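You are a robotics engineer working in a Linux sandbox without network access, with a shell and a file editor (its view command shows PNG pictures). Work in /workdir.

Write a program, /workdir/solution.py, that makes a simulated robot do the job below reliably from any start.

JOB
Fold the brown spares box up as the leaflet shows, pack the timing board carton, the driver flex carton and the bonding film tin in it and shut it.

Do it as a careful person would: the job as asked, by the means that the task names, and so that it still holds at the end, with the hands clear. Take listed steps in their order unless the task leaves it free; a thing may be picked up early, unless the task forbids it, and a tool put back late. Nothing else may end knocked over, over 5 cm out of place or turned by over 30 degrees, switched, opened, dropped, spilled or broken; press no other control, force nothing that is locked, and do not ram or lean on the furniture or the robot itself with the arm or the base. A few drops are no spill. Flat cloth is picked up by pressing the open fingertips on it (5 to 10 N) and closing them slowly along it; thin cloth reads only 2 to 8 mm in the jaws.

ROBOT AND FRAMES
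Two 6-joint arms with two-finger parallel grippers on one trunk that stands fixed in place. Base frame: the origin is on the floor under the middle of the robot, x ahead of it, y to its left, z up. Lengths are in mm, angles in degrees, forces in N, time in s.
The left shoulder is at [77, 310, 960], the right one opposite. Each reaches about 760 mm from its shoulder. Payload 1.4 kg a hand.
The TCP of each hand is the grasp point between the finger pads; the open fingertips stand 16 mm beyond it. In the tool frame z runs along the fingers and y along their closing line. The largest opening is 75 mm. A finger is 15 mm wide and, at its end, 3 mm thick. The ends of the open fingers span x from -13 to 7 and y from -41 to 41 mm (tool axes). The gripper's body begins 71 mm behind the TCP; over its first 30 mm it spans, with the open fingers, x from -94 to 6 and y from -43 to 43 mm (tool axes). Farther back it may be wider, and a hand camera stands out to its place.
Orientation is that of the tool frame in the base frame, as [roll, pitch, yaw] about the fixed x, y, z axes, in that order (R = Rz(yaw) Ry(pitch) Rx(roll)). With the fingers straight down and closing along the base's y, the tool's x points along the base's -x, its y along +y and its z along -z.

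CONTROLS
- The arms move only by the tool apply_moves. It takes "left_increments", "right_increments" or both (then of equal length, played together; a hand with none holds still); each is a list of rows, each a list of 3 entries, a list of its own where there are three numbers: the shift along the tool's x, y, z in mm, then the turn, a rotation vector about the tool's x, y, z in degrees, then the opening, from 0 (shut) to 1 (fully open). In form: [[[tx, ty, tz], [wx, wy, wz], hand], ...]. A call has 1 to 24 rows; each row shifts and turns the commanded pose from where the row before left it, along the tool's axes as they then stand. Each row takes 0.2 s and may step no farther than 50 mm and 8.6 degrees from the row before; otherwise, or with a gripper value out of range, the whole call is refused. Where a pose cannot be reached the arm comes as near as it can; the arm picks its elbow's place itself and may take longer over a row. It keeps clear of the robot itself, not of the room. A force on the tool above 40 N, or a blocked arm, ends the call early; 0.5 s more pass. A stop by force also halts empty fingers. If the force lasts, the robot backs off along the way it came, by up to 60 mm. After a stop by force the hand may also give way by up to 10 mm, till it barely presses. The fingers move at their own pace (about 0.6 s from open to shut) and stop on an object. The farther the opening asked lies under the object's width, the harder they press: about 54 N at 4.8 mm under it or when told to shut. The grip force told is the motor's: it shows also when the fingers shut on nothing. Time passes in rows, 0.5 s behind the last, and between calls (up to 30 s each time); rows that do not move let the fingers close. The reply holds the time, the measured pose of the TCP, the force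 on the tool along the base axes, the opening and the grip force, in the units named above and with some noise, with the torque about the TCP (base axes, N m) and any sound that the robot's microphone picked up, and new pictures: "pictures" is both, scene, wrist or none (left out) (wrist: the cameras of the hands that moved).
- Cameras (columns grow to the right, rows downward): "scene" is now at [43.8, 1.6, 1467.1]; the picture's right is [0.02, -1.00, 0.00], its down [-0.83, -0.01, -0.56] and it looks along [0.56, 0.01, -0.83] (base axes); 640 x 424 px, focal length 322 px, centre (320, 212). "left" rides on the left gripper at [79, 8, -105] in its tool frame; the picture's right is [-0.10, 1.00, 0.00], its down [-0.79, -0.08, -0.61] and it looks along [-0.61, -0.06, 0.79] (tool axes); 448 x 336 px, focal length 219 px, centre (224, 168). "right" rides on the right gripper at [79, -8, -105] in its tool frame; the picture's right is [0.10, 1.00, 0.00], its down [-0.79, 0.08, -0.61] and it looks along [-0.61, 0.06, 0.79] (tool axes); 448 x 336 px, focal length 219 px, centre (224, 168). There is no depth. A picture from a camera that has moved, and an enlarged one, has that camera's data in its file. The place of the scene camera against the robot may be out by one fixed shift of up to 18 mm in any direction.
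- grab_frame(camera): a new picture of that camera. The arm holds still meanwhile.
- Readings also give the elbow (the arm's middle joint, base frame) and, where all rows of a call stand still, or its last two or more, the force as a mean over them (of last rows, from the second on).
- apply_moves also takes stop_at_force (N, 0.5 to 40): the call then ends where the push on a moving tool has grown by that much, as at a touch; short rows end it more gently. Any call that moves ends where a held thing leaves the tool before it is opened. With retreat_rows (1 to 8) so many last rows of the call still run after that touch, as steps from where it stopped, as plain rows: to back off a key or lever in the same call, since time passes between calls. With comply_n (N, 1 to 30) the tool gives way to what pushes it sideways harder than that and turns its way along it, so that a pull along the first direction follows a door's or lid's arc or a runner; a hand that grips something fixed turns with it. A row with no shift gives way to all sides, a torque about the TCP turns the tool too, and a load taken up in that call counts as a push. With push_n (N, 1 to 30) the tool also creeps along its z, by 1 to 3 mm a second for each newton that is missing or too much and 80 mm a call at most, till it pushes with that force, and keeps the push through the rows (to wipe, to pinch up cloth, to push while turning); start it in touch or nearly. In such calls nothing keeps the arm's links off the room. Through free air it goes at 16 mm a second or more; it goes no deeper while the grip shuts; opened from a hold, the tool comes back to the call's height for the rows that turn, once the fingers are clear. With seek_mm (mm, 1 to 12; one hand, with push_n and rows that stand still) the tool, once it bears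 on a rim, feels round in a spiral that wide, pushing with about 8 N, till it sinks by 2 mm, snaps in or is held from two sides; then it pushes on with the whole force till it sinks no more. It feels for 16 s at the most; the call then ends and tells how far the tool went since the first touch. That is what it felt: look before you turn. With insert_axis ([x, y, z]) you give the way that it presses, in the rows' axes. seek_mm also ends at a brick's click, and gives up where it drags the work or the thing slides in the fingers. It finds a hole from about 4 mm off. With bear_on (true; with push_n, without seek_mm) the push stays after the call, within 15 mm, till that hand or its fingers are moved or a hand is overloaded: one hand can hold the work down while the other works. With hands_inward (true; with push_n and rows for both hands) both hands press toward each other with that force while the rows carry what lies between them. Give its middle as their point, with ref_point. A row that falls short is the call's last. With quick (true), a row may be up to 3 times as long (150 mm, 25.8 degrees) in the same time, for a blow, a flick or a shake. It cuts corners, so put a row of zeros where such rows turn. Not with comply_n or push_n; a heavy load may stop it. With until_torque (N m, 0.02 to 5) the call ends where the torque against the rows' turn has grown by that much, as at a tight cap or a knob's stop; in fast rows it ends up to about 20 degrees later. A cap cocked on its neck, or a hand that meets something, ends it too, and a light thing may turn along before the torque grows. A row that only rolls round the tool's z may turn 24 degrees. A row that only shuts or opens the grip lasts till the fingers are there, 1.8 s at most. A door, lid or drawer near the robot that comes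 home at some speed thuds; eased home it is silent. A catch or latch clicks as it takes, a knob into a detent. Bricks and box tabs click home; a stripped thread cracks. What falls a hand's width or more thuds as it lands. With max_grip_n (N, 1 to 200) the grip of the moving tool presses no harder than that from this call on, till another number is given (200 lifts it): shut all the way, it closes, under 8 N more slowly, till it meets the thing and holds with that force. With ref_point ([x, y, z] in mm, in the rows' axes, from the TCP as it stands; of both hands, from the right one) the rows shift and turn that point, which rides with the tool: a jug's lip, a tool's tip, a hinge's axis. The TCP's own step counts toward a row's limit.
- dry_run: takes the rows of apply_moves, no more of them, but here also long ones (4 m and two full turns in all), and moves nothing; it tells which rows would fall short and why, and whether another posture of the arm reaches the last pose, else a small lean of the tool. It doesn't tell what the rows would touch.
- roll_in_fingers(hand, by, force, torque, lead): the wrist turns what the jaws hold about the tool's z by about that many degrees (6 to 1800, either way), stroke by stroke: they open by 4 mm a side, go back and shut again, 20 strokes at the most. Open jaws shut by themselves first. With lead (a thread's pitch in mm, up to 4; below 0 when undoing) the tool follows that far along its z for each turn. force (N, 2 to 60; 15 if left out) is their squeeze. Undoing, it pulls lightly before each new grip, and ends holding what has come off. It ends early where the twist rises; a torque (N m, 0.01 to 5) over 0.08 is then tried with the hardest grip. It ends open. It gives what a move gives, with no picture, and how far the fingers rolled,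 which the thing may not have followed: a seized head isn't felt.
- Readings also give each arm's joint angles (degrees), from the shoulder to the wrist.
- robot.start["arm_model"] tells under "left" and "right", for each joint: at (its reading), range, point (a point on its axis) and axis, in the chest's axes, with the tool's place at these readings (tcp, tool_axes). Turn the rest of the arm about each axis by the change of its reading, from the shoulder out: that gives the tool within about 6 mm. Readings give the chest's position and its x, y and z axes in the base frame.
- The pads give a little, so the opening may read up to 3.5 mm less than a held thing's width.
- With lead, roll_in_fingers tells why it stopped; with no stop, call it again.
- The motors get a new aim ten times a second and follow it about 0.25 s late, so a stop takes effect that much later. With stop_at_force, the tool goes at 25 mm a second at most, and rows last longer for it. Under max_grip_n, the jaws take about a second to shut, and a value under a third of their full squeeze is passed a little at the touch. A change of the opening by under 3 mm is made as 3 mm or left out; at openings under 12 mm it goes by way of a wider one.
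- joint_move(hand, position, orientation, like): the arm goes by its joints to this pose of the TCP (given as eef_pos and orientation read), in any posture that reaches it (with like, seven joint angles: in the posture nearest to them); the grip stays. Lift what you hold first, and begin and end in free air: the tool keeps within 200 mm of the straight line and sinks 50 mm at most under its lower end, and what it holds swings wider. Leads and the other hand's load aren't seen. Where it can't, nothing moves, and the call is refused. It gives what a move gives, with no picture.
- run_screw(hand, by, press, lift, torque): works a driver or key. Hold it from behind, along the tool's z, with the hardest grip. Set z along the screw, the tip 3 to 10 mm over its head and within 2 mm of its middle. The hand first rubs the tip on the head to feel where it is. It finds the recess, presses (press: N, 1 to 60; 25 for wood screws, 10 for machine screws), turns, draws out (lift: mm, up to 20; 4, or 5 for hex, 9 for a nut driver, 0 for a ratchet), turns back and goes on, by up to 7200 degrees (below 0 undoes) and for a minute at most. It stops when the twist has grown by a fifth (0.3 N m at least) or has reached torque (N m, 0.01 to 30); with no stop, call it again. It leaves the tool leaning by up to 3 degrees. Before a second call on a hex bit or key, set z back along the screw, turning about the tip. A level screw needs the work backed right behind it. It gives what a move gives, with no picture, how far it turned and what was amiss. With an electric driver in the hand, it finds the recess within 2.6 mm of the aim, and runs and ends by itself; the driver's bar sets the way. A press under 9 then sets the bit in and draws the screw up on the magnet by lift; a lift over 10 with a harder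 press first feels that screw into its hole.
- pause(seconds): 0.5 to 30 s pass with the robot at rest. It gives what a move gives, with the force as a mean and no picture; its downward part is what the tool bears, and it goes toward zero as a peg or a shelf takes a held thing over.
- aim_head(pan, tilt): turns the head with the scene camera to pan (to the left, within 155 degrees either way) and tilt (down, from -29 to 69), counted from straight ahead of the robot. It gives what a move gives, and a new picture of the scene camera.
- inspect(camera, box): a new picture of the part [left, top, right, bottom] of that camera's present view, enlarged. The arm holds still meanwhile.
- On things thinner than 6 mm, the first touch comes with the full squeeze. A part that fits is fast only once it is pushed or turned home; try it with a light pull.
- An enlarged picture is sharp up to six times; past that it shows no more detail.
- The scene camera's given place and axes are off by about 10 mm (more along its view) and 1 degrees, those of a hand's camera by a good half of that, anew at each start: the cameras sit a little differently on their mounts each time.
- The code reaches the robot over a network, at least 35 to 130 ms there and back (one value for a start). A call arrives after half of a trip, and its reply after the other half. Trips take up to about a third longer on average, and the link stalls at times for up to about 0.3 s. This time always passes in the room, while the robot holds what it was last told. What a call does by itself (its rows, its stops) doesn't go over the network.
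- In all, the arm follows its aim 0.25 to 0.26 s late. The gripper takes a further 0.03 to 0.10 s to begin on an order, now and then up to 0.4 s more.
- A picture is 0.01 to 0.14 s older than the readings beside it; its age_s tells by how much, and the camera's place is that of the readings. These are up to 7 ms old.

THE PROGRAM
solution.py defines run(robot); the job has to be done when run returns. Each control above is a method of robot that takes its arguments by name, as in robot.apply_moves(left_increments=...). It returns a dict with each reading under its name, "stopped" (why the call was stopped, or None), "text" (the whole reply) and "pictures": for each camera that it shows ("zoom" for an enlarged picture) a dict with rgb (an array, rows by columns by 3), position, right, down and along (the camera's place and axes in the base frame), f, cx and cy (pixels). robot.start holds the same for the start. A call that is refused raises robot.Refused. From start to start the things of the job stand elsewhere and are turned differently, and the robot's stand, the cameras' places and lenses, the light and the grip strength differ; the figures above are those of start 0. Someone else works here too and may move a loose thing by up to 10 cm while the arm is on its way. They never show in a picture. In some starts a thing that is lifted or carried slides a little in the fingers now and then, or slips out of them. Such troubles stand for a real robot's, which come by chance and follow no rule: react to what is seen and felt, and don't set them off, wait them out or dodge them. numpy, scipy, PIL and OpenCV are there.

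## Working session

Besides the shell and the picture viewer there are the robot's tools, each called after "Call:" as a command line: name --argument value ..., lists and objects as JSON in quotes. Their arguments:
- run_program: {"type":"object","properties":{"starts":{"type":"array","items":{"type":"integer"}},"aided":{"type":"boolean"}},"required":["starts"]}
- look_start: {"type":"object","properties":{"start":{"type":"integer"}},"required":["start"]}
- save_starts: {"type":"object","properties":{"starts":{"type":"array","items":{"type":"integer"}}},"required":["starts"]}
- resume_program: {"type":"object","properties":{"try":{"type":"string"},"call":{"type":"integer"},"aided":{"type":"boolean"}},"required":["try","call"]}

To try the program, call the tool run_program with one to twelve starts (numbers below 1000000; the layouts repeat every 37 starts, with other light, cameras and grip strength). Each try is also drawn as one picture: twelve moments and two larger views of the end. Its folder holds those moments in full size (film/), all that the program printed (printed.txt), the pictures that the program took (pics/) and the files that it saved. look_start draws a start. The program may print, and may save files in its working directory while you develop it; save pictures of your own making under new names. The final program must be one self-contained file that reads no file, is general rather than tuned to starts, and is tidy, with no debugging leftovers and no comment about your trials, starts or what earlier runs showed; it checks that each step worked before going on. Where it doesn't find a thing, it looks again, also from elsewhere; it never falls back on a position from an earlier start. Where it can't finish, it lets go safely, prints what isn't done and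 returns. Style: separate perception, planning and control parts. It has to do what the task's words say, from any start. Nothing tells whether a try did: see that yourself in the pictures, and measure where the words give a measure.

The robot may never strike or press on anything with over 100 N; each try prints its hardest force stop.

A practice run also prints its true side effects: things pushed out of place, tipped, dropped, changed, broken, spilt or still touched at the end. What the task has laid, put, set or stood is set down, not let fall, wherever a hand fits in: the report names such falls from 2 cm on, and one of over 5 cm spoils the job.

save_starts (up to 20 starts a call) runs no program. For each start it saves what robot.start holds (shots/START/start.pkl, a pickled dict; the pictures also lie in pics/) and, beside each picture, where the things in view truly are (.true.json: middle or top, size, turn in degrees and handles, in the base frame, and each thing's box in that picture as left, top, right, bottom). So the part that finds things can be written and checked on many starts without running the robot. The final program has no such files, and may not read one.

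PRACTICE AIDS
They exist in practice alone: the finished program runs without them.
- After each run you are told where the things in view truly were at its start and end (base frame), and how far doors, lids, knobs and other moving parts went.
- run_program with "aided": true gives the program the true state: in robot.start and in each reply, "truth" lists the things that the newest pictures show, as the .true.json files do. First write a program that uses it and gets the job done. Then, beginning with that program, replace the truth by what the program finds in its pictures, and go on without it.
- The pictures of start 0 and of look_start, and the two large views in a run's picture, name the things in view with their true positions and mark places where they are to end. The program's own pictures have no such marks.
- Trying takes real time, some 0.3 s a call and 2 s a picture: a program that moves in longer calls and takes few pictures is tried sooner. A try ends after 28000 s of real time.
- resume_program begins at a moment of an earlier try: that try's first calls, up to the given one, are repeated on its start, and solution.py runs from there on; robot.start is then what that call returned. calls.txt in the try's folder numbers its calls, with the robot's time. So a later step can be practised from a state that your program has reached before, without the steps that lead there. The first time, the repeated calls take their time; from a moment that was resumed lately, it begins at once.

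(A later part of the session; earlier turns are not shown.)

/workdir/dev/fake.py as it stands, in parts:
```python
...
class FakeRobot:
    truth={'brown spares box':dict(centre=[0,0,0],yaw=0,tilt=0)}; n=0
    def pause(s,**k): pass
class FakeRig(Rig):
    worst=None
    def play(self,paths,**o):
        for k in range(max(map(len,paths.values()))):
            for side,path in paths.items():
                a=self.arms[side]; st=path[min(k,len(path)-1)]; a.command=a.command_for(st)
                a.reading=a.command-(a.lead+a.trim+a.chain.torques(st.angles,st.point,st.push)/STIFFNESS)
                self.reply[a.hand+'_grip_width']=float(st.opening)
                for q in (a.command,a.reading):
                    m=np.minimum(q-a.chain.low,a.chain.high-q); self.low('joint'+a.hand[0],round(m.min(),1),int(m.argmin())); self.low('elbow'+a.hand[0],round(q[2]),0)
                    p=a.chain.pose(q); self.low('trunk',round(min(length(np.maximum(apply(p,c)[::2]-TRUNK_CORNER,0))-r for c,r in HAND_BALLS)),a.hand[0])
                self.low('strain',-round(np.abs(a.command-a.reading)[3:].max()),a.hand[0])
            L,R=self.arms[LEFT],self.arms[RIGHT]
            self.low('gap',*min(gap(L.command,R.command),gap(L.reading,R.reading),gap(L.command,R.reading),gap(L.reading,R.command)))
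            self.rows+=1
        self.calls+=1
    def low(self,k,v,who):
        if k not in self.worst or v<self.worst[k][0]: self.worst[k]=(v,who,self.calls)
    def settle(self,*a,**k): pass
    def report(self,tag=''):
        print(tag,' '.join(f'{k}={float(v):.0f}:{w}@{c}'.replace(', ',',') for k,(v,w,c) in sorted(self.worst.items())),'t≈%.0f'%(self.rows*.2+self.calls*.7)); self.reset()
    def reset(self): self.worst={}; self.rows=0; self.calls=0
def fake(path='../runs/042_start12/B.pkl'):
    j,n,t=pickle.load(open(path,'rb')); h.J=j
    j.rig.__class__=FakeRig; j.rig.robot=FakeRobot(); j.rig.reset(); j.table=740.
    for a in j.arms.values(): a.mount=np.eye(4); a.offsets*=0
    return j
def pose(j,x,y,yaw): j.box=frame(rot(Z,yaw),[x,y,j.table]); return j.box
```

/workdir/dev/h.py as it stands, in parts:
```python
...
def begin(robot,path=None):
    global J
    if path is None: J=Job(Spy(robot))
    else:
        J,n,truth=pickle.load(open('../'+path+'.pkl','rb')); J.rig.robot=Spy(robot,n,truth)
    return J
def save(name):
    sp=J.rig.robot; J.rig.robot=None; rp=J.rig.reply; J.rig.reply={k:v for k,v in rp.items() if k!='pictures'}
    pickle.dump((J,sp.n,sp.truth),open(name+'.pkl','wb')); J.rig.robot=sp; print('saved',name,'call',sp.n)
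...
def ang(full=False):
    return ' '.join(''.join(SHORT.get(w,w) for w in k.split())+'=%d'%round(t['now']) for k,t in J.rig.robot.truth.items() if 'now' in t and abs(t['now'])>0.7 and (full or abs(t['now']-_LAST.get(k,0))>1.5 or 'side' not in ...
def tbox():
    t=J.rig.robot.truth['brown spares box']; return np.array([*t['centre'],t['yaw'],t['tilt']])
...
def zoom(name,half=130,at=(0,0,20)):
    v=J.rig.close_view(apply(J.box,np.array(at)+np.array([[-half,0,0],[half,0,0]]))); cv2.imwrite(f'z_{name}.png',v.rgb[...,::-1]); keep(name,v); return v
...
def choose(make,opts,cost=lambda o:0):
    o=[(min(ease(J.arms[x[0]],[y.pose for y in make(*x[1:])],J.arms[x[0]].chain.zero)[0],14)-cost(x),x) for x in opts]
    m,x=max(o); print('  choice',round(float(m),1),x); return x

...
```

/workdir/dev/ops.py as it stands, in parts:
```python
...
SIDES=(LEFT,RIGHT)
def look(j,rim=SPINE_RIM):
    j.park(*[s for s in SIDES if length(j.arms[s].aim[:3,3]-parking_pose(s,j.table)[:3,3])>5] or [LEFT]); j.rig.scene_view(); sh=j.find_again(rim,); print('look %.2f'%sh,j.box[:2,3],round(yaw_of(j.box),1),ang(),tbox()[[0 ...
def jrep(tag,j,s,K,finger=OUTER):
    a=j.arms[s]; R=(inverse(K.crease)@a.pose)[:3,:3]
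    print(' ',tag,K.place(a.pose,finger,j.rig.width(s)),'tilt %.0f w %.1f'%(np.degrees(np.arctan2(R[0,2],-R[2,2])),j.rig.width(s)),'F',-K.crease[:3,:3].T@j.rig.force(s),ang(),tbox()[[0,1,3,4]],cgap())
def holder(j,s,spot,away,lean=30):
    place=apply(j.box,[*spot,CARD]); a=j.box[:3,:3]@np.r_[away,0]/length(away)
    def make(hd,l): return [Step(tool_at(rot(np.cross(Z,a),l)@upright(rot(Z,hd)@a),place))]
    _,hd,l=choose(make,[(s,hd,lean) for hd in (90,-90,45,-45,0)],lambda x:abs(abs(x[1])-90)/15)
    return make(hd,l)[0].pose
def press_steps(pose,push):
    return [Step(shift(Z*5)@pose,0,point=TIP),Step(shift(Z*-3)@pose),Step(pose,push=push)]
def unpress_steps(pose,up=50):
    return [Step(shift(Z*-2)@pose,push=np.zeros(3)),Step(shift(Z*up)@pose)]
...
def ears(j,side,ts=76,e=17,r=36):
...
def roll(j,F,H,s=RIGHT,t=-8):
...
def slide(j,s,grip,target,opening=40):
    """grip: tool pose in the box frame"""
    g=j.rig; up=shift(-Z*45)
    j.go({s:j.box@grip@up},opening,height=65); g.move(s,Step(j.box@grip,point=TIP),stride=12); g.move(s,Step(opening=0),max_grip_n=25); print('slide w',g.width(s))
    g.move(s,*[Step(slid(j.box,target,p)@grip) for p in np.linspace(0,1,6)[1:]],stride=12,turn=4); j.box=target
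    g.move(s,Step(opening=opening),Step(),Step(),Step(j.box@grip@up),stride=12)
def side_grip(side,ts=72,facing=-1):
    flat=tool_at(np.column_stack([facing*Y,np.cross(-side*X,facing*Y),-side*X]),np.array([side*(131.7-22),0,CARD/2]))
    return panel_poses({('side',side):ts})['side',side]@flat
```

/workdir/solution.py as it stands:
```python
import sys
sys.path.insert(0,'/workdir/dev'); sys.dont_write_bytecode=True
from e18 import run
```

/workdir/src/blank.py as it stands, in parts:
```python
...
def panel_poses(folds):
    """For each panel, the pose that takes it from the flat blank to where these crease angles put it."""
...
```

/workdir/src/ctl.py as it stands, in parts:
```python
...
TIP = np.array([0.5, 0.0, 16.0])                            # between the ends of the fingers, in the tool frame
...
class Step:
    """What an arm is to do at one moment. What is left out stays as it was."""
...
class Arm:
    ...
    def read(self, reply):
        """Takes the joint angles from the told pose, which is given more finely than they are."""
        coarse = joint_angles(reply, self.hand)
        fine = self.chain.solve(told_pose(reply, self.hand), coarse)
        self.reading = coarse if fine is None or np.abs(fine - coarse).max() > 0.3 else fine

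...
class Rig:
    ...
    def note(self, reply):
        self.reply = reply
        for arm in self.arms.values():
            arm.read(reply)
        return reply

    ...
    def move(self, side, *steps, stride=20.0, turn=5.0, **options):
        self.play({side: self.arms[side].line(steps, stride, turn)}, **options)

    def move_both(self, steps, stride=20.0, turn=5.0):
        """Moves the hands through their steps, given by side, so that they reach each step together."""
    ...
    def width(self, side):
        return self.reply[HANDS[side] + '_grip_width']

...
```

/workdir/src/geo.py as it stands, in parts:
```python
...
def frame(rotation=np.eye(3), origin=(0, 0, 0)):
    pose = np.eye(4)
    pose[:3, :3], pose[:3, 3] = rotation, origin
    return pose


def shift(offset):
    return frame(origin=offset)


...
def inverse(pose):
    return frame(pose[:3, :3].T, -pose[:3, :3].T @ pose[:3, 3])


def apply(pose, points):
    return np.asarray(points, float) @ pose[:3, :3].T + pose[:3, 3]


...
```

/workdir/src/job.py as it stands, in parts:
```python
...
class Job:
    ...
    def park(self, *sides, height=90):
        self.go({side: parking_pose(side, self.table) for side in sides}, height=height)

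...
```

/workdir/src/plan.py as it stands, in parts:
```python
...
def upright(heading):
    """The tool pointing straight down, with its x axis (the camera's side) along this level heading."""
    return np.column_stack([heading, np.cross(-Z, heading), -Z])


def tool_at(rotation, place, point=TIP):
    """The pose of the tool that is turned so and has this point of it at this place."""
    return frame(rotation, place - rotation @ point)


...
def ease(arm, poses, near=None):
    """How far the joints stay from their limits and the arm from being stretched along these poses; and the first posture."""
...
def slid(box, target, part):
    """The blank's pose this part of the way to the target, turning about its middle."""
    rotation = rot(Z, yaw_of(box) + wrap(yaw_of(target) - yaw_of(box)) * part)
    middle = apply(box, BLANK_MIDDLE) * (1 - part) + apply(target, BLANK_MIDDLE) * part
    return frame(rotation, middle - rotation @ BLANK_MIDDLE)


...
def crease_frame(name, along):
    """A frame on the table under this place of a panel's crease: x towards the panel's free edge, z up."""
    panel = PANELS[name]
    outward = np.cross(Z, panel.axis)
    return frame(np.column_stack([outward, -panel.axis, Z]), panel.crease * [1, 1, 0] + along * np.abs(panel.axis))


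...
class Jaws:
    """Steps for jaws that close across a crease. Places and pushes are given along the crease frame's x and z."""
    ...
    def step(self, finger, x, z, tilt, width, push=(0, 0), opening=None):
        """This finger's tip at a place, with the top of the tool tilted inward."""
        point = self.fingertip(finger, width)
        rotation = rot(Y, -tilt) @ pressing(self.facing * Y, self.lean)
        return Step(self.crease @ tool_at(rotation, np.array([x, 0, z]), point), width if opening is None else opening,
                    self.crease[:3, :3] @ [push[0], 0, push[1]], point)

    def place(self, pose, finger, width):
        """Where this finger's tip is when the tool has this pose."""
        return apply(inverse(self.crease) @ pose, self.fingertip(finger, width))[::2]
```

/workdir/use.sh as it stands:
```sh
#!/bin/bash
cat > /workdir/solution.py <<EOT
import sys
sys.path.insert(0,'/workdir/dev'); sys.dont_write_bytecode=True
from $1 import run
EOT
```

```bash
cd /workdir; cat > dev/e21.py <<'E'
from ops import *
def run(robot):
    j=begin(robot,'037_start12/sides'); g=j.rig; look(j)
    s=LEFT; C=j.box@crease_frame(('side',s),0); out=C[:3,0]; w=42
    def make(f,l):
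        K=Jaws(C,f,l); return [K.step(OUTER,30,30,-10,w),K.step(OUTER,-25,20,-3,w)]
    _,f,lean=choose(make,[(s,f,0) for f in (1,-1)])
    K=Jaws(C,f,lean); H=holder(j,-s,(45,0),(1,0))
    j.go({s:K.step(OUTER,30,60,-10,w).pose,-s:shift(Z*55)@H},None,height=75)
    g.move_both({s:[K.step(OUTER,28,30,-8,w)],-s:[Step(opening=0)]})
    g.move(-s,*press_steps(H,3*out-15*Z),stride=4)
    for px,pz,t in ((-7,-3,0),(-7,-3,0),(-7,-3,28),(-8,-10,0),(-8,-18,0),(-8,-26,0),(-8,-26,28)):
        g.move(s,K.step(OUTER,0,30,3,w,(-4,0)),K.step(OUTER,-24,24,-3,w,(-7,-3)),K.step(OUTER,-26,24,-3,w,(px,pz)),stride=8)
        jrep(f'over {px} {pz} {t}',j,s,K)
        if t: g.note(g.robot.pause(seconds=t)); jrep('   held',j,s,K)
        g.move(s,K.step(OUTER,-20,26,-3,w,(-4,-2)),K.step(OUTER,12,32,-5,w),K.step(OUTER,28,30,-8,w),stride=10); print('     rest',ang(True))
    g.note(g.robot.pause(seconds=20)); print('     rest',ang(True))
E
./use.sh e21
```

```text
(no output)
```

Call:
resume_program --try "037_start12" --call 101 --aided true

```text
start 12: the program ran to its end; ended at 303 s after 23 calls; force stops 0; side effects: spares is still touched; picture: runs/045_start12/film.png
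truly, at the start (base frame, mm): brown spares box middle [407.0, 56.0, 741.0], turned -94.0 degrees; timing board carton middle [461.0, 271.0, 749.0], turned -92.0 degrees; brown spares box inside top [408.0, 56.0, 743.0], turned -94.0 degrees; driver flex carton middle [341.0, -255.0, 749.0], turned -70.0 degrees; bonding film tin middle [511.0, -257.0, 749.0], turned -98.0 degrees; brown spares box front wall middle [315.0, 63.0, 741.0], turned to -0.0 degrees (shut 90.0, open 0.0); brown spares box wall top middle [289.0, 65.0, 741.0], turned to -0.0 degrees (shut 90.0, open 0.0); brown spares box inner wall middle [264.0, 66.0, 741.0], turned to 0.0 degrees (shut 90.0, open 0.0); brown spares box left front ear middle [321.0, 172.0, 741.0], turned to -0.0 degrees (shut 90.0, open 0.0); brown spares box left side middle [415.0, 165.0, 741.0], turned to 0.0 degrees (shut 90.0, open 0.0); brown spares box right front ear middle [304.0, -46.0, 741.0], turned to -0.0 degrees (shut 90.0, open 0.0); brown spares box right side middle [398.0, -53.0, 741.0], turned to 0.0 degrees (shut 90.0, open 0.0); brown spares box back wall middle [498.0, 49.0, 741.0], turned to -0.0 degrees (shut 90.0, open 0.0); brown spares box left back ear middle [506.0, 158.0, 741.0], turned to 0.0 degrees (shut 90.0, open 0.0); brown spares box right back ear middle [489.0, -60.0, 741.0], turned to 0.0 degrees (shut 90.0, open 0.0); brown spares box lid middle [584.0, 43.0, 741.0], turned to 0.0 degrees (shut 90.0, open 0.0)
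truly, at the end (base frame, mm): brown spares box middle [394.0, 27.0, 741.0], turned -93.0 degrees; timing board carton middle [461.0, 271.0, 749.0], turned -92.0 degrees; brown spares box inside top [396.0, 26.0, 743.0], turned -93.0 degrees; driver flex carton middle [341.0, -255.0, 749.0], turned -70.0 degrees; bonding film tin middle [511.0, -257.0, 749.0], turned -98.0 degrees; brown spares box left side middle [398.0, 110.0, 764.0], turned to 96.8 degrees (shut 90.0, open 0.0); brown spares box right side middle [390.0, -68.0, 763.0], turned to 69.5 degrees (shut 90.0, open 0.0); brown spares box left front ear middle [313.0, 134.0, 766.0], turned to -45.2 degrees (shut 90.0, open 0.0); brown spares box left back ear middle [482.0, 125.0, 766.0], turned to -45.2 degrees (shut 90.0, open 0.0); brown spares box right front ear middle [296.0, -64.0, 762.0], turned to -1.0 degrees (shut 90.0, open 0.0); brown spares box front wall middle [302.0, 31.0, 742.0], turned to 0.1 degrees (shut 90.0, open 0.0); brown spares box right back ear middle [481.0, -72.0, 762.0], turned to -1.0 degrees (shut 90.0, open 0.0); brown spares box back wall middle [486.0, 22.0, 742.0], turned to 0.1 degrees (shut 90.0, open 0.0); brown spares box wall top middle [276.0, 32.0, 742.0], turned to -0.1 degrees (shut 90.0, open 0.0); brown spares box inner wall middle [251.0, 33.0, 742.0], turned to -0.0 degrees (shut 90.0, open 0.0); brown spares box left lid wing middle [579.0, 117.0, 742.0], turned to 0.0 degrees (shut 90.0, open 0.0)
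truly, parts that move: brown spares box front wall turns from 90 (shut) to 0 (open) degrees: -0 at the start, -0 to 0.2 on the way, 0.1 at the end; brown spares box wall top turns from 90 (shut) to 0 (open) degrees: -0 at the start, -0.1 to -0 on the way, -0.1 at the end; brown spares box inner wall turns from 90 (shut) to 0 (open) degrees: 0 at the start, 0 to 0 on the way, -0 at the end; brown spares box left front ear turns from 90 (shut) to 0 (open) degrees: -0 at the start, -78.9 to -0 on the way, -45.2 at the end; brown spares box left side turns from 90 (shut) to 0 (open) degrees: 0 at the start, 0 to 161.6 on the way, 96.8 at the end; brown spares box right front ear turns from 90 (shut) to 0 (open) degrees: -0 at the start, -1.1 to -0 on the way, -1 at the end; brown spares box right side turns from 90 (shut) to 0 (open) degrees: 0 at the start, 0 to 69.6 on the way, 69.5 at the end; brown spares box back wall turns from 90 (shut) to 0 (open) degrees: -0 at the start, -0 to 0.1 on the way, 0.1 at the end
look 0.80 [409.1  30.3] -93.3 Lside=69 Rside=70 [394.  27. -93.   0.]
  choice 14.0 (-1, 1, 0)
  choice 14.0 (1, -90, 30)
  over -7 -3 0 [-21.1  21.9] tilt -2 w 42.3 F [-7.7 -2.3 -2.9] Lfear=-4 Lside=137 Lbear=-4 [394.  28. -93.   0.] (31, (3, 1))
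     rest Lfear=-1 Lside=74 Rfear=-1 Rside=70 Lbear=-1 Rbear=-1
  over -7 -3 0 [-23.5  23.2] tilt -2 w 42.3 F [-8.6 -4.1 -2.3] Lfear=-6 Lbear=-6 [394.  28. -93.   0.] (31, (3, 1))
     rest Lfear=-1 Lside=77 Rfear=-1 Rside=70 Lbear=-1 Rbear=-1
  over -7 -3 28 [-23.4  23.4] tilt -3 w 42.3 F [-8.  -0.3 -2.5]  [394.  28. -93.   0.] (31, (3, 1))
     held [-25.3  22.8] tilt -3 w 42.3 F [-7.6 -0.4 -2.7] Lfear=-10 Lside=139 Lbear=-10 [394.  27. -92.   0.] (31, (3, 1))
     rest Lfear=-1 Lside=83 Rfear=-1 Rside=70 Lbear=-1 Rbear=-1
  over -8 -10 0 [-25.5  22.2] tilt -3 w 42.3 F [-7.  -0.1 -8.2] Lfear=-12 Lbear=-12 [394.  27. -93.   0.] (26, (1, 1))
     rest Lfear=-1 Lside=84 Rfear=-1 Rside=70 Lbear=-1 Rbear=-1
  over -8 -18 0 [-28.8  21.4] tilt -3 w 42.3 F [ -6.9  -0.3 -15.7] Lfear=-23 Lside=146 Lbear=-23 [394.  27. -93.   0.] (21, (1, 1))
     rest Lfear=-11 Lside=85 Rfear=-1 Rside=70 Lbear=-11 Rbear=-1
  over -8 -26 0 [-29.9  17.3] tilt -3 w 42.3 F [ -7.3  -0.6 -22.7] Lfear=-49 Lside=153 Lbear=-49 [394.  27. -93.   0.] (21, (1, 1))
     rest Lfear=-36 Lside=90 Rfear=-1 Rside=70 Lbear=-36 Rbear=-1
  over -8 -26 28 [-40.2  15.7] tilt -5 w 42.3 F [ -7.2  -0.6 -25. ] Lfear=-79 Lside=162 Lbear=-79 [394.  27. -93.   0.] (21, (1, 1))
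     held [-40.6  15.7] tilt -5 w 42.3 F [ -7.1  -1.  -26.4]  [394.  26. -93.   0.] (21, (1, 1))
     rest Lfear=-45 Lside=97 Rfear=-1 Rside=70 Lbear=-45 Rbear=-1
     rest Lfear=-45 Lside=97 Rfear=-1 Rside=70 Lbear=-45 Rbear=-1
```

```bash
cd /workdir
cat dev/e17.py; cat >> dev/ops.py <<'E'
def kangle(j,s,K,finger=OUTER):
    x,z=K.place(j.arms[s].pose,finger,j.rig.width(s)); return np.degrees(np.arctan2(z-CARD/2,x))
def set_side(j,s,goal=147,hold=20):
    g=j.rig; C=j.box@crease_frame(('side',s),0); out=C[:3,0]; w=42
    def make(f,l):
        K=Jaws(C,f,l); return [K.step(OUTER,30,30,-10,w),K.step(OUTER,-25,20,-3,w)]
    _,f,lean=choose(make,[(s,f,0) for f in (1,-1)])
    K=Jaws(C,f,lean); H=holder(j,-s,(-s*45,0),(-s,0))
    j.go({s:K.step(OUTER,30,60,-10,w).pose,-s:shift(Z*55)@H},None,height=75)
    g.move_both({s:[K.step(OUTER,28,30,-8,w)],-s:[Step(opening=0)]})
    g.move(-s,*press_steps(H,3*out-15*Z),stride=4)
    g.move(s,K.step(OUTER,0,30,3,w,(-4,0)),K.step(OUTER,-24,24,-3,w,(-7,-3)),stride=8); jrep('over %.0f'%kangle(j,s,K),j,s,K)
    for pz in range(14,33,3):
        g.move(s,K.step(OUTER,-28,21,-3,w,(-7,-pz))); th=kangle(j,s,K); jrep('push %d %.0f'%(pz,th),j,s,K)
        if th>goal: break
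    g.note(g.robot.pause(seconds=hold)); jrep('held %.0f'%kangle(j,s,K),j,s,K)
    g.move(s,K.step(OUTER,-22,24,-3,w,(-4,-2)),K.step(OUTER,12,32,-5,w),K.step(OUTER,28,60,-8,w),stride=10); print('     rest',ang(True))
    g.move(-s,Step(push=-Z*8),*unpress_steps(H),stride=50)
E
cat > dev/e22.py <<'E'
from ops import *
def run(robot):
    j=begin(robot,'037_start12/sides'); g=j.rig; look(j)
    for s in SIDES: set_side(j,s)
    look(j); zoom('set'); save('set')
    for s in (RIGHT,LEFT): ears(j,s,ts=88)
    look(j); zoom('ears'); save('ears')
E
./use.sh e22
```

```text
from ops import *
def run(robot):
    j=begin(robot,'037_start12/sides'); g=j.rig
    for side in (RIGHT,LEFT):
        ears(j,side); look(j)
    zoom('ears'); save('ears')
```

Call:
resume_program --try "037_start12" --call 101 --aided true

```text
start 12: the program crashed; ended at 277 s after 31 calls; force stops 0; side effects: spares right back ear is still touched; spares left side is still touched; picture: runs/046_start12/film.png
truly, at the start (base frame, mm): brown spares box middle [407.0, 56.0, 741.0], turned -94.0 degrees; timing board carton middle [461.0, 271.0, 749.0], turned -92.0 degrees; brown spares box inside top [408.0, 56.0, 743.0], turned -94.0 degrees; driver flex carton middle [341.0, -255.0, 749.0], turned -70.0 degrees; bonding film tin middle [511.0, -257.0, 749.0], turned -98.0 degrees; brown spares box front wall middle [315.0, 63.0, 741.0], turned to -0.0 degrees (shut 90.0, open 0.0); brown spares box wall top middle [289.0, 65.0, 741.0], turned to -0.0 degrees (shut 90.0, open 0.0); brown spares box inner wall middle [264.0, 66.0, 741.0], turned to 0.0 degrees (shut 90.0, open 0.0); brown spares box left front ear middle [321.0, 172.0, 741.0], turned to -0.0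 degrees (shut 90.0, open 0.0); brown spares box left side middle [415.0, 165.0, 741.0], turned to 0.0 degrees (shut 90.0, open 0.0); brown spares box right front ear middle [304.0, -46.0, 741.0], turned to -0.0 degrees (shut 90.0, open 0.0); brown spares box right side middle [398.0, -53.0, 741.0], turned to 0.0 degrees (shut 90.0, open 0.0); brown spares box back wall middle [498.0, 49.0, 741.0], turned to -0.0 degrees (shut 90.0, open 0.0); brown spares box left back ear middle [506.0, 158.0, 741.0], turned to 0.0 degrees (shut 90.0, open 0.0); brown spares box right back ear middle [489.0, -60.0, 741.0], turned to 0.0 degrees (shut 90.0, open 0.0); brown spares box lid middle [584.0, 43.0, 741.0], turned to 0.0 degrees (shut 90.0, open 0.0)
truly, at the end (base frame, mm): brown spares box middle [393.0, 43.0, 741.0], turned -93.0 degrees; timing board carton middle [461.0, 271.0, 749.0], turned -92.0 degrees; brown spares box inside top [395.0, 43.0, 743.0], turned -93.0 degrees; driver flex carton middle [341.0, -255.0, 749.0], turned -70.0 degrees; brown spares box right back ear middle [480.0, -48.0, 764.0], turned to -1.0 degrees (shut 90.0, open 0.0); brown spares box left side middle [397.0, 133.0, 764.0], turned to 82.9 degrees (shut 90.0, open 0.0); brown spares box right lid wing middle [570.0, -63.0, 742.0], turned to 0.0 degrees (shut 90.0, open 0.0); brown spares box back wall middle [485.0, 39.0, 741.0], turned to 0.1 degrees (shut 90.0, open 0.0); brown spares box right side middle [389.0, -44.0, 764.0], turned to 87.6 degrees (shut 90.0, open 0.0); brown spares box left back ear middle [482.0, 147.0, 761.0], turned to -45.1 degrees (shut 90.0, open 0.0); brown spares box left front ear middle [312.0, 156.0, 761.0], turned to -43.5 degrees (shut 90.0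, open 0.0); brown spares box front wall middle [302.0, 48.0, 742.0], turned to 0.1 degrees (shut 90.0, open 0.0); brown spares box lid middle [571.0, 36.0, 742.0], turned to -0.0 degrees (shut 90.0, open 0.0); brown spares box wall top middle [276.0, 49.0, 742.0], turned to -0.1 degrees (shut 90.0, open 0.0); brown spares box inner wall middle [250.0, 50.0, 742.0], turned to -0.0 degrees (shut 90.0, open 0.0); brown spares box right front ear middle [296.0, -49.0, 764.0], turned to -18.2 degrees (shut 90.0, open 0.0)
truly, parts that move: brown spares box front wall turns from 90 (shut) to 0 (open) degrees: -0 at the start, -0 to 0.2 on the way, 0.1 at the end; brown spares box wall top turns from 90 (shut) to 0 (open) degrees: -0 at the start, -0.1 to -0 on the way, -0.1 at the end; brown spares box inner wall turns from 90 (shut) to 0 (open) degrees: 0 at the start, 0 to 0 on the way, -0 at the end; brown spares box left front ear turns from 90 (shut) to 0 (open) degrees: -0 at the start, -78.7 to -0 on the way, -43.5 at the end; brown spares box left side turns from 90 (shut) to 0 (open) degrees: 0 at the start, 0 to 160.7 on the way, 82.9 at the end; brown spares box right front ear turns from 90 (shut) to 0 (open) degrees: -0 at the start, -37.6 to -0 on the way, -18.2 at the end; brown spares box right side turns from 90 (shut) to 0 (open) degrees: 0 at the start, 0 to 148.9 on the way, 87.6 at the end; brown spares box back wall turns from 90 (shut) to 0 (open) degrees: -0 at the start, -0 to 0.1 on the way, 0.1 at the end
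side=70 [394.  27. -93.   0.]
  choice 14.0 (-1, 1, 0)
  choice 14.0 (1, -90, 30)
  over 135 [-21.4  22.7] tilt -2 w 42.3 F [-6.5  1.9 -2.5] Lfear=-4 Lside=137 Lbear=-4 [395.  28. -93.   0.] (34, (3, 1))
  push 14 142 [-24.   20.4] tilt -2 w 42.3 F [ -7.4  -1.  -13.8] Lfear=-18 Lside=143 Lbear=-18 [395.  28. -93.   0.] (22, (1, 1))
  push 17 145 [-25.6  18.9] tilt -2 w 42.3 F [ -7.1  -1.4 -14.8] Lfear=-28 Lside=147 Lbear=-28 [395.  28. -93.   0.] (21, (1, 1))
  push 20 149 [-26.8  17.3] tilt -2 w 42.3 F [ -6.7  -0.8 -18.7] Lfear=-41 Lside=151 Lbear=-41 [395.  28. -93.   0.] (20, (1, 1))
  held 160 [-29.6  12.4] tilt -3 w 42.3 F [ -6.8   0.7 -18.7] Lfear=-79 Lside=161 Lbear=-79 [394.  28. -93.   0.] (20, (1, 1))
     rest Lfear=-45 Lside=96 Rfear=-1 Rside=70 Lbear=-45 Rbear=-1
  choice 14.0 (1, -1, 0)
  choice 14.0 (-1, 90, 30)
  over 146 [-32.1  23.2] tilt -4 w 42.0 F [-6.7  0.  -4.3] Lfear=-45 Lside=120 Rfear=-3 Rside=136 Lbear=-45 Rbear=-3 [393.  39. -93.   0.] (29, (1, 1))
  push 14 151 [-35.   20.3] tilt -4 w 42.0 F [ -8.6   2.  -14.6] Rfear=-16 Rside=143 Rbear=-16 [393.  39. -93.   0.] (17, (1, 1))
  held 156 [-37.5  18.1] tilt -5 w 42.0 F [ -6.4   1.7 -11.6] Rfear=-38 Rside=149 Rbear=-38 [393.  40. -93.   0.] (17, (1, 1))
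     rest Lfear=-45 Lside=120 Rfear=-18 Rside=89 Lbear=-45 Rbear=-18
look 0.84 [408.3  43.5] -93.5 Lside=96 Rfear=-18 Rside=89 Rbear=-18 [393.  41. -93.   0.]
saved set call 126
  choice 14.0 (-1, 90, 30)
back ear 1 0 155
  pinched 2.4 Lfear=-44 Lside=83 Rbear=-1
Traceback (most recent call last):
  File "/workdir/dev/e22.py", line 6, in run
    for s in (RIGHT,LEFT): ears(j,s,ts=88)
                           ~~~~^^^^^^^^^^^
  File "/workdir/dev/ops.py", line 54, in ears
    g.move(s,*[E(p,push=1) for p in np.linspace(p0,top,22)[1:]],turn=7.5); print('  top',g.width(s),ang(),tbox())
    ~~~~~~^^^^^^^^^^^^^^^^^^^^^^^^^^^^^^^^^^^^^^^^^^^^^^^^^^^^^^^^^^^^^^^
  File "/workdir/src/ctl.py", line 278, in move
    self.play({side: self.arms[side].line(steps, stride, turn)}, **options)
                     ~~~~~~~~~~~~~~~~~~~~^^^^^^^^^^^^^^^^^^^^^
  File "/workdir/src/ctl.py", line 175, in line
    raise Trouble(f'the {self.hand} hand cannot reach {end[:3, 3].round()}')
geo.Trouble: the right hand cannot reach [501. -32. 794.]
```

```bash
cd /workdir; cat >> dev/fake.py <<'E'
def hand_points(w,side):
    P=[]
    for b in (0,5,10,18,28,40,55,70,87):
        th=np.interp(b,[0,28,80,87],[2.5,5.5,24,26]); lo=-5.5-b*np.tan(np.radians(40))
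        for x in np.linspace(lo,6.5,2+int(b/10)):
            for sg in (1,-1):
                for y in (w/2,min(w/2+th,max(43,w/2+3))): P.append([x,sg*y,16-b])
    for z in (-71,-101):
        for x in np.linspace(-94,6,6):
            for y in np.linspace(-43,43,5): P.append([x,y,z])
    for dx in (-14,14):
        for dy in (-14,14):
            for dz in (-14,14): P.append([79+dx,-side*8+dy,-105+dz])
    P+= [[x,0,-105] for x in (20,40,60)]
    return np.array(P)
def poly_dist(outline,Q):
    a=outline; b=np.roll(a,-1,0); d=b-a; q=Q[:,None,:2]-a
    t=np.clip((q*d).sum(2)/(d*d).sum(1),0,1); e=np.linalg.norm(q-t[...,None]*d,axis=2).min(1)
    ins=(((a[:,1]>Q[:,1:2])!=(b[:,1]>Q[:,1:2]))&(Q[:,0:1]<a[:,0]+(Q[:,1:2]-a[:,1])*d[:,0]/np.where(d[:,1]==0,1e-9,d[:,1]))).sum(1)%2==1
    return np.hypot(np.where(ins,0,e),Q[:,2]-CARD/2)-CARD/2
def clearance(pose,w,side,box,folds,ignore=()):
    P=apply(inverse(box)@pose,hand_points(w,side)); PP=panel_poses(folds); o=[(P[30:,2].min(),'table')] if 'table' not in ignore else []
    for n,p in PANELS.items():
        if n in ignore or apply(PP[n],np.c_[p.outline,np.full(len(p.outline),CARD/2)])[:,2].max()<4: continue
        o.append((poly_dist(p.outline,apply(inverse(PP[n]),P)).min(),n))
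    d,n=min(o or [(99,'')],key=lambda x:x[0]); return round(float(d)),n
E
cat >> dev/ops.py <<'E'
def wall_grip(side,y,facing,z=CARD):
    return tool_at(upright(facing*Y),np.array([side*86.5,y,z]))
def take_wall(j,s,y=0,facing=-1,press=15,side=None):
    g=j.rig; G=wall_grip(side or s,y,facing)
    j.go({s:j.box@shift(Z*65)@G},36,height=68); g.move(s,Step(j.box@shift(Z*8)@G,point=TIP),stride=15); g.move(s,Step(opening=0),max_grip_n=25)
    print('  wall w',g.width(s),ang())
    if press: g.move(s,Step(j.box@G,push=-Z*press),max_grip_n=40)
    return G
def leave_wall(j,s,G):
    g=j.rig; g.move(s,Step(j.box@shift(Z*2)@G,push=np.zeros(3)),Step(opening=30),Step(),Step(),Step(j.box@shift(Z*65)@G),stride=20)
def set_side2(j,s,gain=10,hold=18):
    g=j.rig; K=Jaws(j.box@crease_frame(('side',s),0),-s,0); w=42
    j.go({s:K.step(OUTER,30,60,-10,w).pose},w,height=65)
    g.move(s,K.step(OUTER,28,30,-8,w))
    g.move(s,K.step(OUTER,0,30,3,w,(-4,0)),K.step(OUTER,-24,24,-3,w,(-7,-3)),stride=8); ref=kangle(j,s,K); jrep('over %.0f'%ref,j,s,K)
    pz=14; t0=g.reply['clock']
    while g.reply['clock']<t0+hold:
        g.move(s,K.step(OUTER,-26,21,-3,w,(-6,-pz)),Step(),Step(),Step()); got=kangle(j,s,K)-ref; print('   ',pz,round(got,1),ang())
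        pz+=1.5 if got<gain-2 else -3 if got>gain+1 else 0
    g.move(s,K.step(OUTER,-22,24,-3,w,(-4,-2)),K.step(OUTER,12,32,-5,w),K.step(OUTER,22,65,-5,w),stride=10); print('     rest',ang(True))
def ear_step(j,name,side,phi,opening=0,out=0,push=0,ts=88,e=17,r=36,off=0):
    end=1 if name=='back ear' else -1
    flat=tool_at(np.column_stack([-end*Y,np.cross(-side*X,-end*Y),-side*X]),np.array([side*(129.7-e+out),end*(65.8+r),CARD/2+off]))
    P=j.box@panel_poses({('side',side):ts,(name,side):phi})[name,side]
    return Step(P@flat,opening,P[:3,2]*push,TIP)
def ear_range(j,name,side):
    a=j.arms[side]; E=lambda p:ear_step(j,name,side,p).pose
    lo=min(p for p in range(-20,81,5) if p==80 or ease(a,[E(x) for x in range(80,p-1,-5)],a.chain.zero)[0]>3)
    hi=max(p for p in range(80,161,5) if p==80 or ease(a,[E(x) for x in range(80,p+1,5)],a.chain.zero)[0]>3)
    return lo,hi
def ears2(j,s,now=-18):
    g=j.rig
    for name in ('back ear','front ear'):
        E=lambda *a,**k:ear_step(j,name,s,*a,**k)
        p0,top=ear_range(j,name,s); off=-min(22,30*np.tan(np.radians(p0-now))); print(name,s,p0,top)
        j.go({s:E(p0,out=35,off=off,r=30).pose},70,height=65)
        g.move(s,E(p0,70,off=off,r=30),stride=10); g.move(s,E(p0,30,r=33),E(p0,0),stride=8,max_grip_n=25); g.move(s,Step()); print('  pinched',g.width(s),ang())
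        g.move(s,*[E(p,push=1) for p in np.linspace(p0,top,22)[1:]],turn=7.5); print('  top',g.width(s),ang(),tbox())
        g.move(s,*[E(p) for p in np.linspace(top,85,11)[1:]],turn=7.5)
        g.move(s,E(85,18),E(85,18),E(85,18,out=45),stride=12); print('  off',ang(),tbox())
E
cat > dev/t15.py <<'E'
from fake import *
from ops import *
j=fake()
for x,y,yaw in ((408,30,-93),(370,0,-90),(400,0,-90),(430,0,-90)):
    pose(j,x,y,yaw); print(x,y,yaw,[(n,s,ear_range(j,n,s)) for n in ('back ear','front ear') for s in SIDES])
    for s in SIDES:
        print([(f,yy,round(float(ease(j.arms[s],[j.box@wall_grip(s,yy,f)],j.arms[s].chain.zero)[0]))) for f in (1,-1) for yy in (0,30)])
E
cd dev; python3 t15.py
```

```text
408 30 -93 [('back ear', -1, (55, 140)), ('back ear', 1, (80, 80)), ('front ear', -1, (25, 160)), ('front ear', 1, (10, 160))]Traceback (most recent call last):
  File "/workdir/dev/t15.py", line 7, in <module>
    print([(f,yy,round(float(ease(j.arms[s],[j.box@wall_grip(s,yy,f)],j.arms[s].chain.zero)[0]))) for f in (1,-1) for yy in (0,30)])
                 ~~~~~^^^^^^^^^^^^^^^^^^^^^^^^^^^^^^^^^^^^^^^^^^^^^^^^^^^^^^^^^^^^^^^^^^^^^^^^^^
OverflowError: cannot convert float infinity to integer
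```

```bash
cd /workdir; sed -i 's/round(float(ease(j.arms\[s\],\[j.box@wall_grip(s,yy,f)\],j.arms\[s\].chain.zero)\[0\]))/round(max(-99,float(ease(j.arms[s],[j.box@wall_grip(s,yy,f)],j.arms[s].chain.zero)[0])))/; s/((408,30,-93),(370,0,-90),(400,0,-90),(430,0,-90))/((408,30,-93),(350,0,-90),(370,0,-90),(390,0,-90),(425,-20,-47))/' dev/t15.py; cd dev; python3 t15.py
```

```text
408 30 -93 [('back ear', -1, (55, 140)), ('back ear', 1, (80, 80)), ('front ear', -1, (25, 160)), ('front ear', 1, (10, 160))]
[(1, 0, -99), (1, 30, -99), (-1, 0, 43), (-1, 30, 37)]
[(1, 0, -99), (1, 30, -99), (-1, 0, 39), (-1, 30, 34)]
350 0 -90 [('back ear', -1, (-20, 155)), ('back ear', 1, (-20, 155)), ('front ear', -1, (10, 160)), ('front ear', 1, (10, 160))]
[(1, 0, -99), (1, 30, -99), (-1, 0, 50), (-1, 30, 46)]
[(1, 0, -99), (1, 30, -99), (-1, 0, 50), (-1, 30, 46)]
370 0 -90 [('back ear', -1, (-20, 150)), ('back ear', 1, (-20, 150)), ('front ear', -1, (15, 160)), ('front ear', 1, (15, 160))]
[(1, 0, -99), (1, 30, -99), (-1, 0, 47), (-1, 30, 43)]
[(1, 0, -99), (1, 30, -99), (-1, 0, 47), (-1, 30, 43)]
390 0 -90 [('back ear', -1, (40, 150)), ('back ear', 1, (40, 150)), ('front ear', -1, (15, 160)), ('front ear', 1, (15, 160))]
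[(1, 0, -99), (1, 30, -99), (-1, 0, 44), (-1, 30, 39)]
[(1, 0, -99), (1, 30, -99), (-1, 0, 44), (-1, 30, 39)]
425 -20 -47 [('back ear', -1, (-20, 160)), ('back ear', 1, (80, 80)), ('front ear', -1, (-20, 160)), ('front ear', 1, (75, 160))]
[(1, 0, 27), (1, 30, 23), (-1, 0, 41), (-1, 30, 45)]
[(1, 0, -99), (1, 30, -99), (-1, 0, 12), (-1, 30, -99)]
```

```bash
cd /workdir; cat >> dev/ops.py <<'E'
def carry(j,s,G,target,press=15):
    g=j.rig; U=shift(Z*2)
    g.move(s,Step(j.box@U@G,push=np.zeros(3)),*[Step(slid(j.box,target,p)@U@G) for p in np.linspace(0,1,6)[1:]],stride=12,turn=4); j.box=target
    g.settle(s)
    if press: g.move(s,Step(j.box@G,push=-Z*press),max_grip_n=40)
E
cat > dev/e22.py <<'E'
from ops import *
def run(robot):
    j=begin(robot,'037_start12/sides'); g=j.rig; look(j)
    G=side_grip(RIGHT,70); slide(j,RIGHT,G,frame(rot(Z,-90),[368,0,j.table]))
    H=holder(j,RIGHT,(45,0),(1,0)); j.go({RIGHT:shift(Z*55)@H},0,height=75); g.move(RIGHT,*press_steps(H,3*Y-15*Z),stride=6)
    set_side2(j,LEFT)
    g.move(RIGHT,Step(push=-Z*8),*unpress_steps(H),stride=50); look(j)
    G=take_wall(j,LEFT); set_side2(j,RIGHT); zoom('set'); j.G=G; save('set')
    ears2(j,RIGHT); leave_wall(j,LEFT,G); G=take_wall(j,RIGHT); ears2(j,LEFT); leave_wall(j,RIGHT,G)
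    look(j); zoom('ears'); save('ears')
E
./use.sh e22
```

```text
(no output)
```

Call:
resume_program --try "037_start12" --call 101 --aided true

```text
start 12: the program crashed; ended at 245 s after 39 calls; force stops 0; side effects: spares right side is still touched; spares left side is still touched; picture: runs/047_start12/film.png
truly, at the start (base frame, mm): brown spares box middle [407.0, 56.0, 741.0], turned -94.0 degrees; timing board carton middle [461.0, 271.0, 749.0], turned -92.0 degrees; brown spares box inside top [408.0, 56.0, 743.0], turned -94.0 degrees; driver flex carton middle [341.0, -255.0, 749.0], turned -70.0 degrees; bonding film tin middle [511.0, -257.0, 749.0], turned -98.0 degrees; brown spares box front wall middle [315.0, 63.0, 741.0], turned to -0.0 degrees (shut 90.0, open 0.0); brown spares box wall top middle [289.0, 65.0, 741.0], turned to -0.0 degrees (shut 90.0, open 0.0); brown spares box inner wall middle [264.0, 66.0, 741.0], turned to 0.0 degrees (shut 90.0, open 0.0); brown spares box left front ear middle [321.0, 172.0, 741.0], turned to -0.0 degrees (shut 90.0, open 0.0); brown spares box left side middle [415.0, 165.0, 741.0], turned to 0.0 degrees (shut 90.0, open 0.0); brown spares box right front ear middle [304.0, -46.0, 741.0], turned to -0.0 degrees (shut 90.0, open 0.0); brown spares box right side middle [398.0, -53.0, 741.0], turned to 0.0 degrees (shut 90.0, open 0.0); brown spares box back wall middle [498.0, 49.0, 741.0], turned to -0.0 degrees (shut 90.0, open 0.0); brown spares box left back ear middle [506.0, 158.0, 741.0], turned to 0.0 degrees (shut 90.0, open 0.0); brown spares box right back ear middle [489.0, -60.0, 741.0], turned to 0.0 degrees (shut 90.0, open 0.0); brown spares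 box lid middle [584.0, 43.0, 741.0], turned to 0.0 degrees (shut 90.0, open 0.0)
truly, at the end (base frame, mm): brown spares box middle [356.0, -6.0, 741.0], turned -89.0 degrees; timing board carton middle [461.0, 271.0, 749.0], turned -92.0 degrees; brown spares box inside top [357.0, -6.0, 743.0], turned -89.0 degrees; driver flex carton middle [341.0, -255.0, 749.0], turned -70.0 degrees; bonding film tin middle [511.0, -257.0, 749.0], turned -98.0 degrees; brown spares box left side middle [355.0, 81.0, 764.0], turned to 89.2 degrees (shut 90.0, open 0.0); brown spares box right side middle [356.0, -84.0, 762.0], turned to 112.3 degrees (shut 90.0, open 0.0); brown spares box left front ear middle [263.0, 91.0, 764.0], turned to -23.2 degrees (shut 90.0, open 0.0); brown spares box left back ear middle [444.0, 92.0, 764.0], turned to -23.3 degrees (shut 90.0, open 0.0); brown spares box right front ear middle [262.0, -86.0, 763.0], turned to -1.1 degrees (shut 90.0, open 0.0); brown spares box right back ear middle [447.0, -84.0, 762.0], turned to -1.1 degrees (shut 90.0, open 0.0); brown spares box front wall middle [264.0, -7.0, 742.0], turned to 0.1 degrees (shut 90.0, open 0.0); brown spares box back wall middle [447.0, -5.0, 742.0], turned to 0.2 degrees (shut 90.0, open 0.0); brown spares box wall top middle [238.0, -7.0, 742.0], turned to -0.1 degrees (shut 90.0, open 0.0); brown spares box inner wall middle [212.0, -8.0, 742.0], turned to -0.0 degrees (shut 90.0, open 0.0); brown spares box left lid wing middle [536.0, 95.0, 742.0], turned to 0.0 degrees (shut 90.0, open 0.0)
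truly, parts that move: brown spares box front wall turns from 90 (shut) to 0 (open) degrees: -0 at the start, -0 to 0.2 on the way, 0.1 at the end; brown spares box wall top turns from 90 (shut) to 0 (open) degrees: -0 at the start, -0.1 to -0 on the way, -0.1 at the end; brown spares box inner wall turns from 90 (shut) to 0 (open) degrees: 0 at the start, 0 to 0 on the way, -0 at the end; brown spares box left front ear turns from 90 (shut) to 0 (open) degrees: -0 at the start, -44.9 to -0 on the way, -23.2 at the end; brown spares box left side turns from 90 (shut) to 0 (open) degrees: 0 at the start, 0 to 150.6 on the way, 89.2 at the end; brown spares box right front ear turns from 90 (shut) to 0 (open) degrees: -0 at the start, -1.1 to -0 on the way, -1.1 at the end; brown spares box right side turns from 90 (shut) to 0 (open) degrees: 0 at the start, 0 to 121.8 on the way, 112.3 at the end; brown spares box back wall turns from 90 (shut) to 0 (open) degrees: -0 at the start, -0 to 0.2 on the way, 0.2 at the end
look 0.80 [409.1  30.3] -93.3 Lside=69 Rside=70 [394.  27. -93.   0.]
slide w 2.4
  choice 14.0 (1, -90, 30)
  over 139 [-24.7  22.9] tilt -3 w 42.9 F [-6.8 -1.2 -3.7] Lfear=-4 Lside=137 Lbear=-4 [355.  -5. -90.   0.] (31, (1, 1))
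    14 6.5 Lfear=-22 Lside=144 Lbear=-22
    15.5 9.6 Lfear=-30 Lside=147 Lbear=-30
    15.5 11.5 Lfear=-38 Lside=149 Lbear=-38
    12.5 12.9 Lfear=-44 Lbear=-44
    9.5 13.0 
    6.5 13.4 
    3.5 13.4 
    0.5 12.8 
    -2.5 10.7 Lfear=-39 Lbear=-39
    -2.5 10.5 
    -2.5 10.4 
    -2.5 10.3 
    -2.5 10.3 
     rest Lfear=-23 Lside=89 Rfear=-1 Rside=69 Lbear=-23 Rbear=-1
look 0.82 [369.4  -1.3] -90.6 Lfear=-23 Lside=89 Lbear=-23 [355.  -5. -90.   0.]
  wall w 2.4 
  !! 139  ['the right forearm leant on something, up to 4 N: ']
Traceback (most recent call last):
  File "/workdir/dev/e22.py", line 8, in run
    G=take_wall(j,LEFT); set_side2(j,RIGHT); zoom('set'); j.G=G; save('set')
                         ~~~~~~~~~^^^^^^^^^
  File "/workdir/dev/ops.py", line 136, in set_side2
    g.move(s,K.step(OUTER,0,30,3,w,(-4,0)),K.step(OUTER,-24,24,-3,w,(-7,-3)),stride=8); ref=kangle(j,s,K); jrep('over %.0f'%ref,j,s,K)
    ~~~~~~^^^^^^^^^^^^^^^^^^^^^^^^^^^^^^^^^^^^^^^^^^^^^^^^^^^^^^^^^^^^^^^^^^^^^^^^^^^^
  File "/workdir/src/ctl.py", line 278, in move
    self.play({side: self.arms[side].line(steps, stride, turn)}, **options)
    ~~~~~~~~~^^^^^^^^^^^^^^^^^^^^^^^^^^^^^^^^^^^^^^^^^^^^^^^^^^^^^^^^^^^^^^
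  File "/workdir/src/ctl.py", line 275, in play
    raise Trouble('a move was stopped: ' + (reply['stopped'] or 'out of reach'))
geo.Trouble: a move was stopped: out of reach
```

```bash
cd /workdir; python3 - <<'E'
s=open('dev/fake.py').read()
s=s.replace("            self.rows+=1\n","""            self.rows+=1; self.reply['clock']+=.2
            if self.folds is not None:
                for side in paths:
                    a=self.arms[side]; self.low('box'+a.hand[0],*clearance(a.aim,a.goal.opening,side,h.J.box,self.folds,self.ignore.get(side,())))
""").replace("    worst=None\n","    worst=None; folds=None; ignore={}\n")
s=s.replace("    j.rig.__class__=FakeRig;","    import ops; ops.jrep=lambda *a,**k:None; ops.print=lambda *a,**k:None; h.print=ops.print\n    j.rig.__class__=FakeRig;")
s=s.replace("def pause(s,**k): pass","def pause(s,**k): return None").replace("    def settle(self,*a,**k): pass","    def settle(self,*a,**k): pass\n    def note(self,r): pass")
open('dev/fake.py','w').write(s)
s=open('dev/ops.py').read()
s=s.replace("""def wall_grip(side,y,facing,z=CARD):
    return tool_at(upright(facing*Y),np.array([side*86.5,y,z]))
def take_wall(j,s,y=0,facing=-1,press=15,side=None):
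    g=j.rig; G=wall_grip(side or s,y,facing)""","""def wall_grip(side,y,facing,lean=0,out=0,z=CARD):
    return tool_at(rot(Y,side*out)@rot(X,-lean)@upright(facing*Y),np.array([side*86.5,y,z+6*abs(sin(lean))]))
def take_wall(j,s,y=0,facing=-1,press=15,side=None,lean=0,out=0):
    g=j.rig; G=wall_grip(side or s,y,facing,lean,out)""")
s=s.replace("""def set_side2(j,s,gain=10,hold=18):
    g=j.rig; K=Jaws(j.box@crease_frame(('side',s),0),-s,0); w=42""","""def set_side2(j,s,gain=10,hold=18,along=0,lean=0,w=42):
    g=j.rig; K=Jaws(j.box@crease_frame(('side',s),along),-s,lean)""")
s=s.replace("pz+=1.5 if got<gain-2 else -3 if got>gain+1 else 0","pz=np.clip(pz+(1.5 if got<gain-2 else -4 if got>gain-1 else 0),4,20)")
open('dev/ops.py','w').write(s)
E
cat > dev/t15.py <<'E'
from fake import *
from ops import *
for y,lean,out,along,wl,w in ((0,0,0,0,0,42),(0,0,10,0,0,42),(0,0,10,0,0,20),(25,0,10,-20,0,42),(0,0,15,0,0,42),(20,-20,10,0,0,42),(-20,-20,10,0,0,42),(0,0,10,-20,15,42)):
    j=fake(); g=j.rig; pose(j,362,0,-90)
    try:
        j.park(*SIDES); G=take_wall(j,LEFT,y,lean=lean,out=out); g.reset(); set_side2(j,RIGHT,hold=1,along=along,lean=wl,w=w); g.report(str((y,lean,out,along,wl,w)))
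        ears2(j,RIGHT); g.report('    ears')
    except Trouble as e: print(e)
E
cd dev; python3 t15.py
```

```text
(0, 0, 0, 0, 0, 42) elbowr=87:0@2 gap=-38:(1,1)@3 jointr=17:3@0 strain=-9:r@3 trunk=80:r@3 t≈11
    ears elbowr=53:0@4 gap=-50:(1,1)@4 jointr=5:5@7 strain=-1:r@0 trunk=13:r@8 t≈38
(0, 0, 10, 0, 0, 42) elbowr=87:0@2 gap=-4:(1,1)@3 jointr=17:3@0 strain=-9:r@3 trunk=80:r@3 t≈11
    ears elbowr=53:0@4 gap=-18:(1,1)@4 jointr=5:5@7 strain=-1:r@0 trunk=13:r@8 t≈38
(0, 0, 10, 0, 0, 20) elbowr=89:0@2 gap=8:(1,1)@3 jointr=17:3@0 strain=-8:r@3 trunk=80:r@3 t≈11
    ears elbowr=53:0@4 gap=-18:(1,1)@4 jointr=5:5@7 strain=-1:r@0 trunk=13:r@8 t≈38
(25, 0, 10, -20, 0, 42) elbowr=92:0@2 gap=7:(1,1)@3 jointr=17:3@0 strain=-9:r@3 trunk=62:r@3 t≈11
    ears elbowr=53:0@4 gap=-18:(1,1)@4 jointr=5:5@7 strain=-1:r@0 trunk=13:r@8 t≈38
(0, 0, 15, 0, 0, 42) elbowr=87:0@2 gap=13:(1,1)@3 jointr=17:3@0 strain=-9:r@3 trunk=80:r@3 t≈11
    ears elbowr=53:0@4 gap=-1:(1,1)@4 jointr=5:5@7 strain=-1:r@0 trunk=13:r@8 t≈38
(20, -20, 10, 0, 0, 42) elbowr=87:0@2 gap=6:(1,1)@2 jointr=17:3@0 strain=-9:r@3 trunk=80:r@3 t≈11
    ears elbowr=53:0@4 gap=-14:(1,1)@11 jointr=5:5@7 strain=-1:r@0 trunk=13:r@8 t≈38
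(-20, -20, 10, 0, 0, 42) elbowr=87:0@2 gap=26:(1,1)@3 jointr=17:3@0 strain=-9:r@3 trunk=80:r@3 t≈11
    ears elbowr=53:0@4 gap=-28:(1,1)@11 jointr=5:5@7 strain=-1:r@0 trunk=13:r@8 t≈38
(0, 0, 10, -20, 15, 42) elbowr=106:0@0 gap=17:(1,1)@2 jointr=17:3@0 strain=-7:r@2 trunk=29:r@3 t≈12
    ears elbowr=53:0@4 gap=-18:(1,1)@4 jointr=5:5@7 strain=-1:r@0 trunk=13:r@8 t≈39
```

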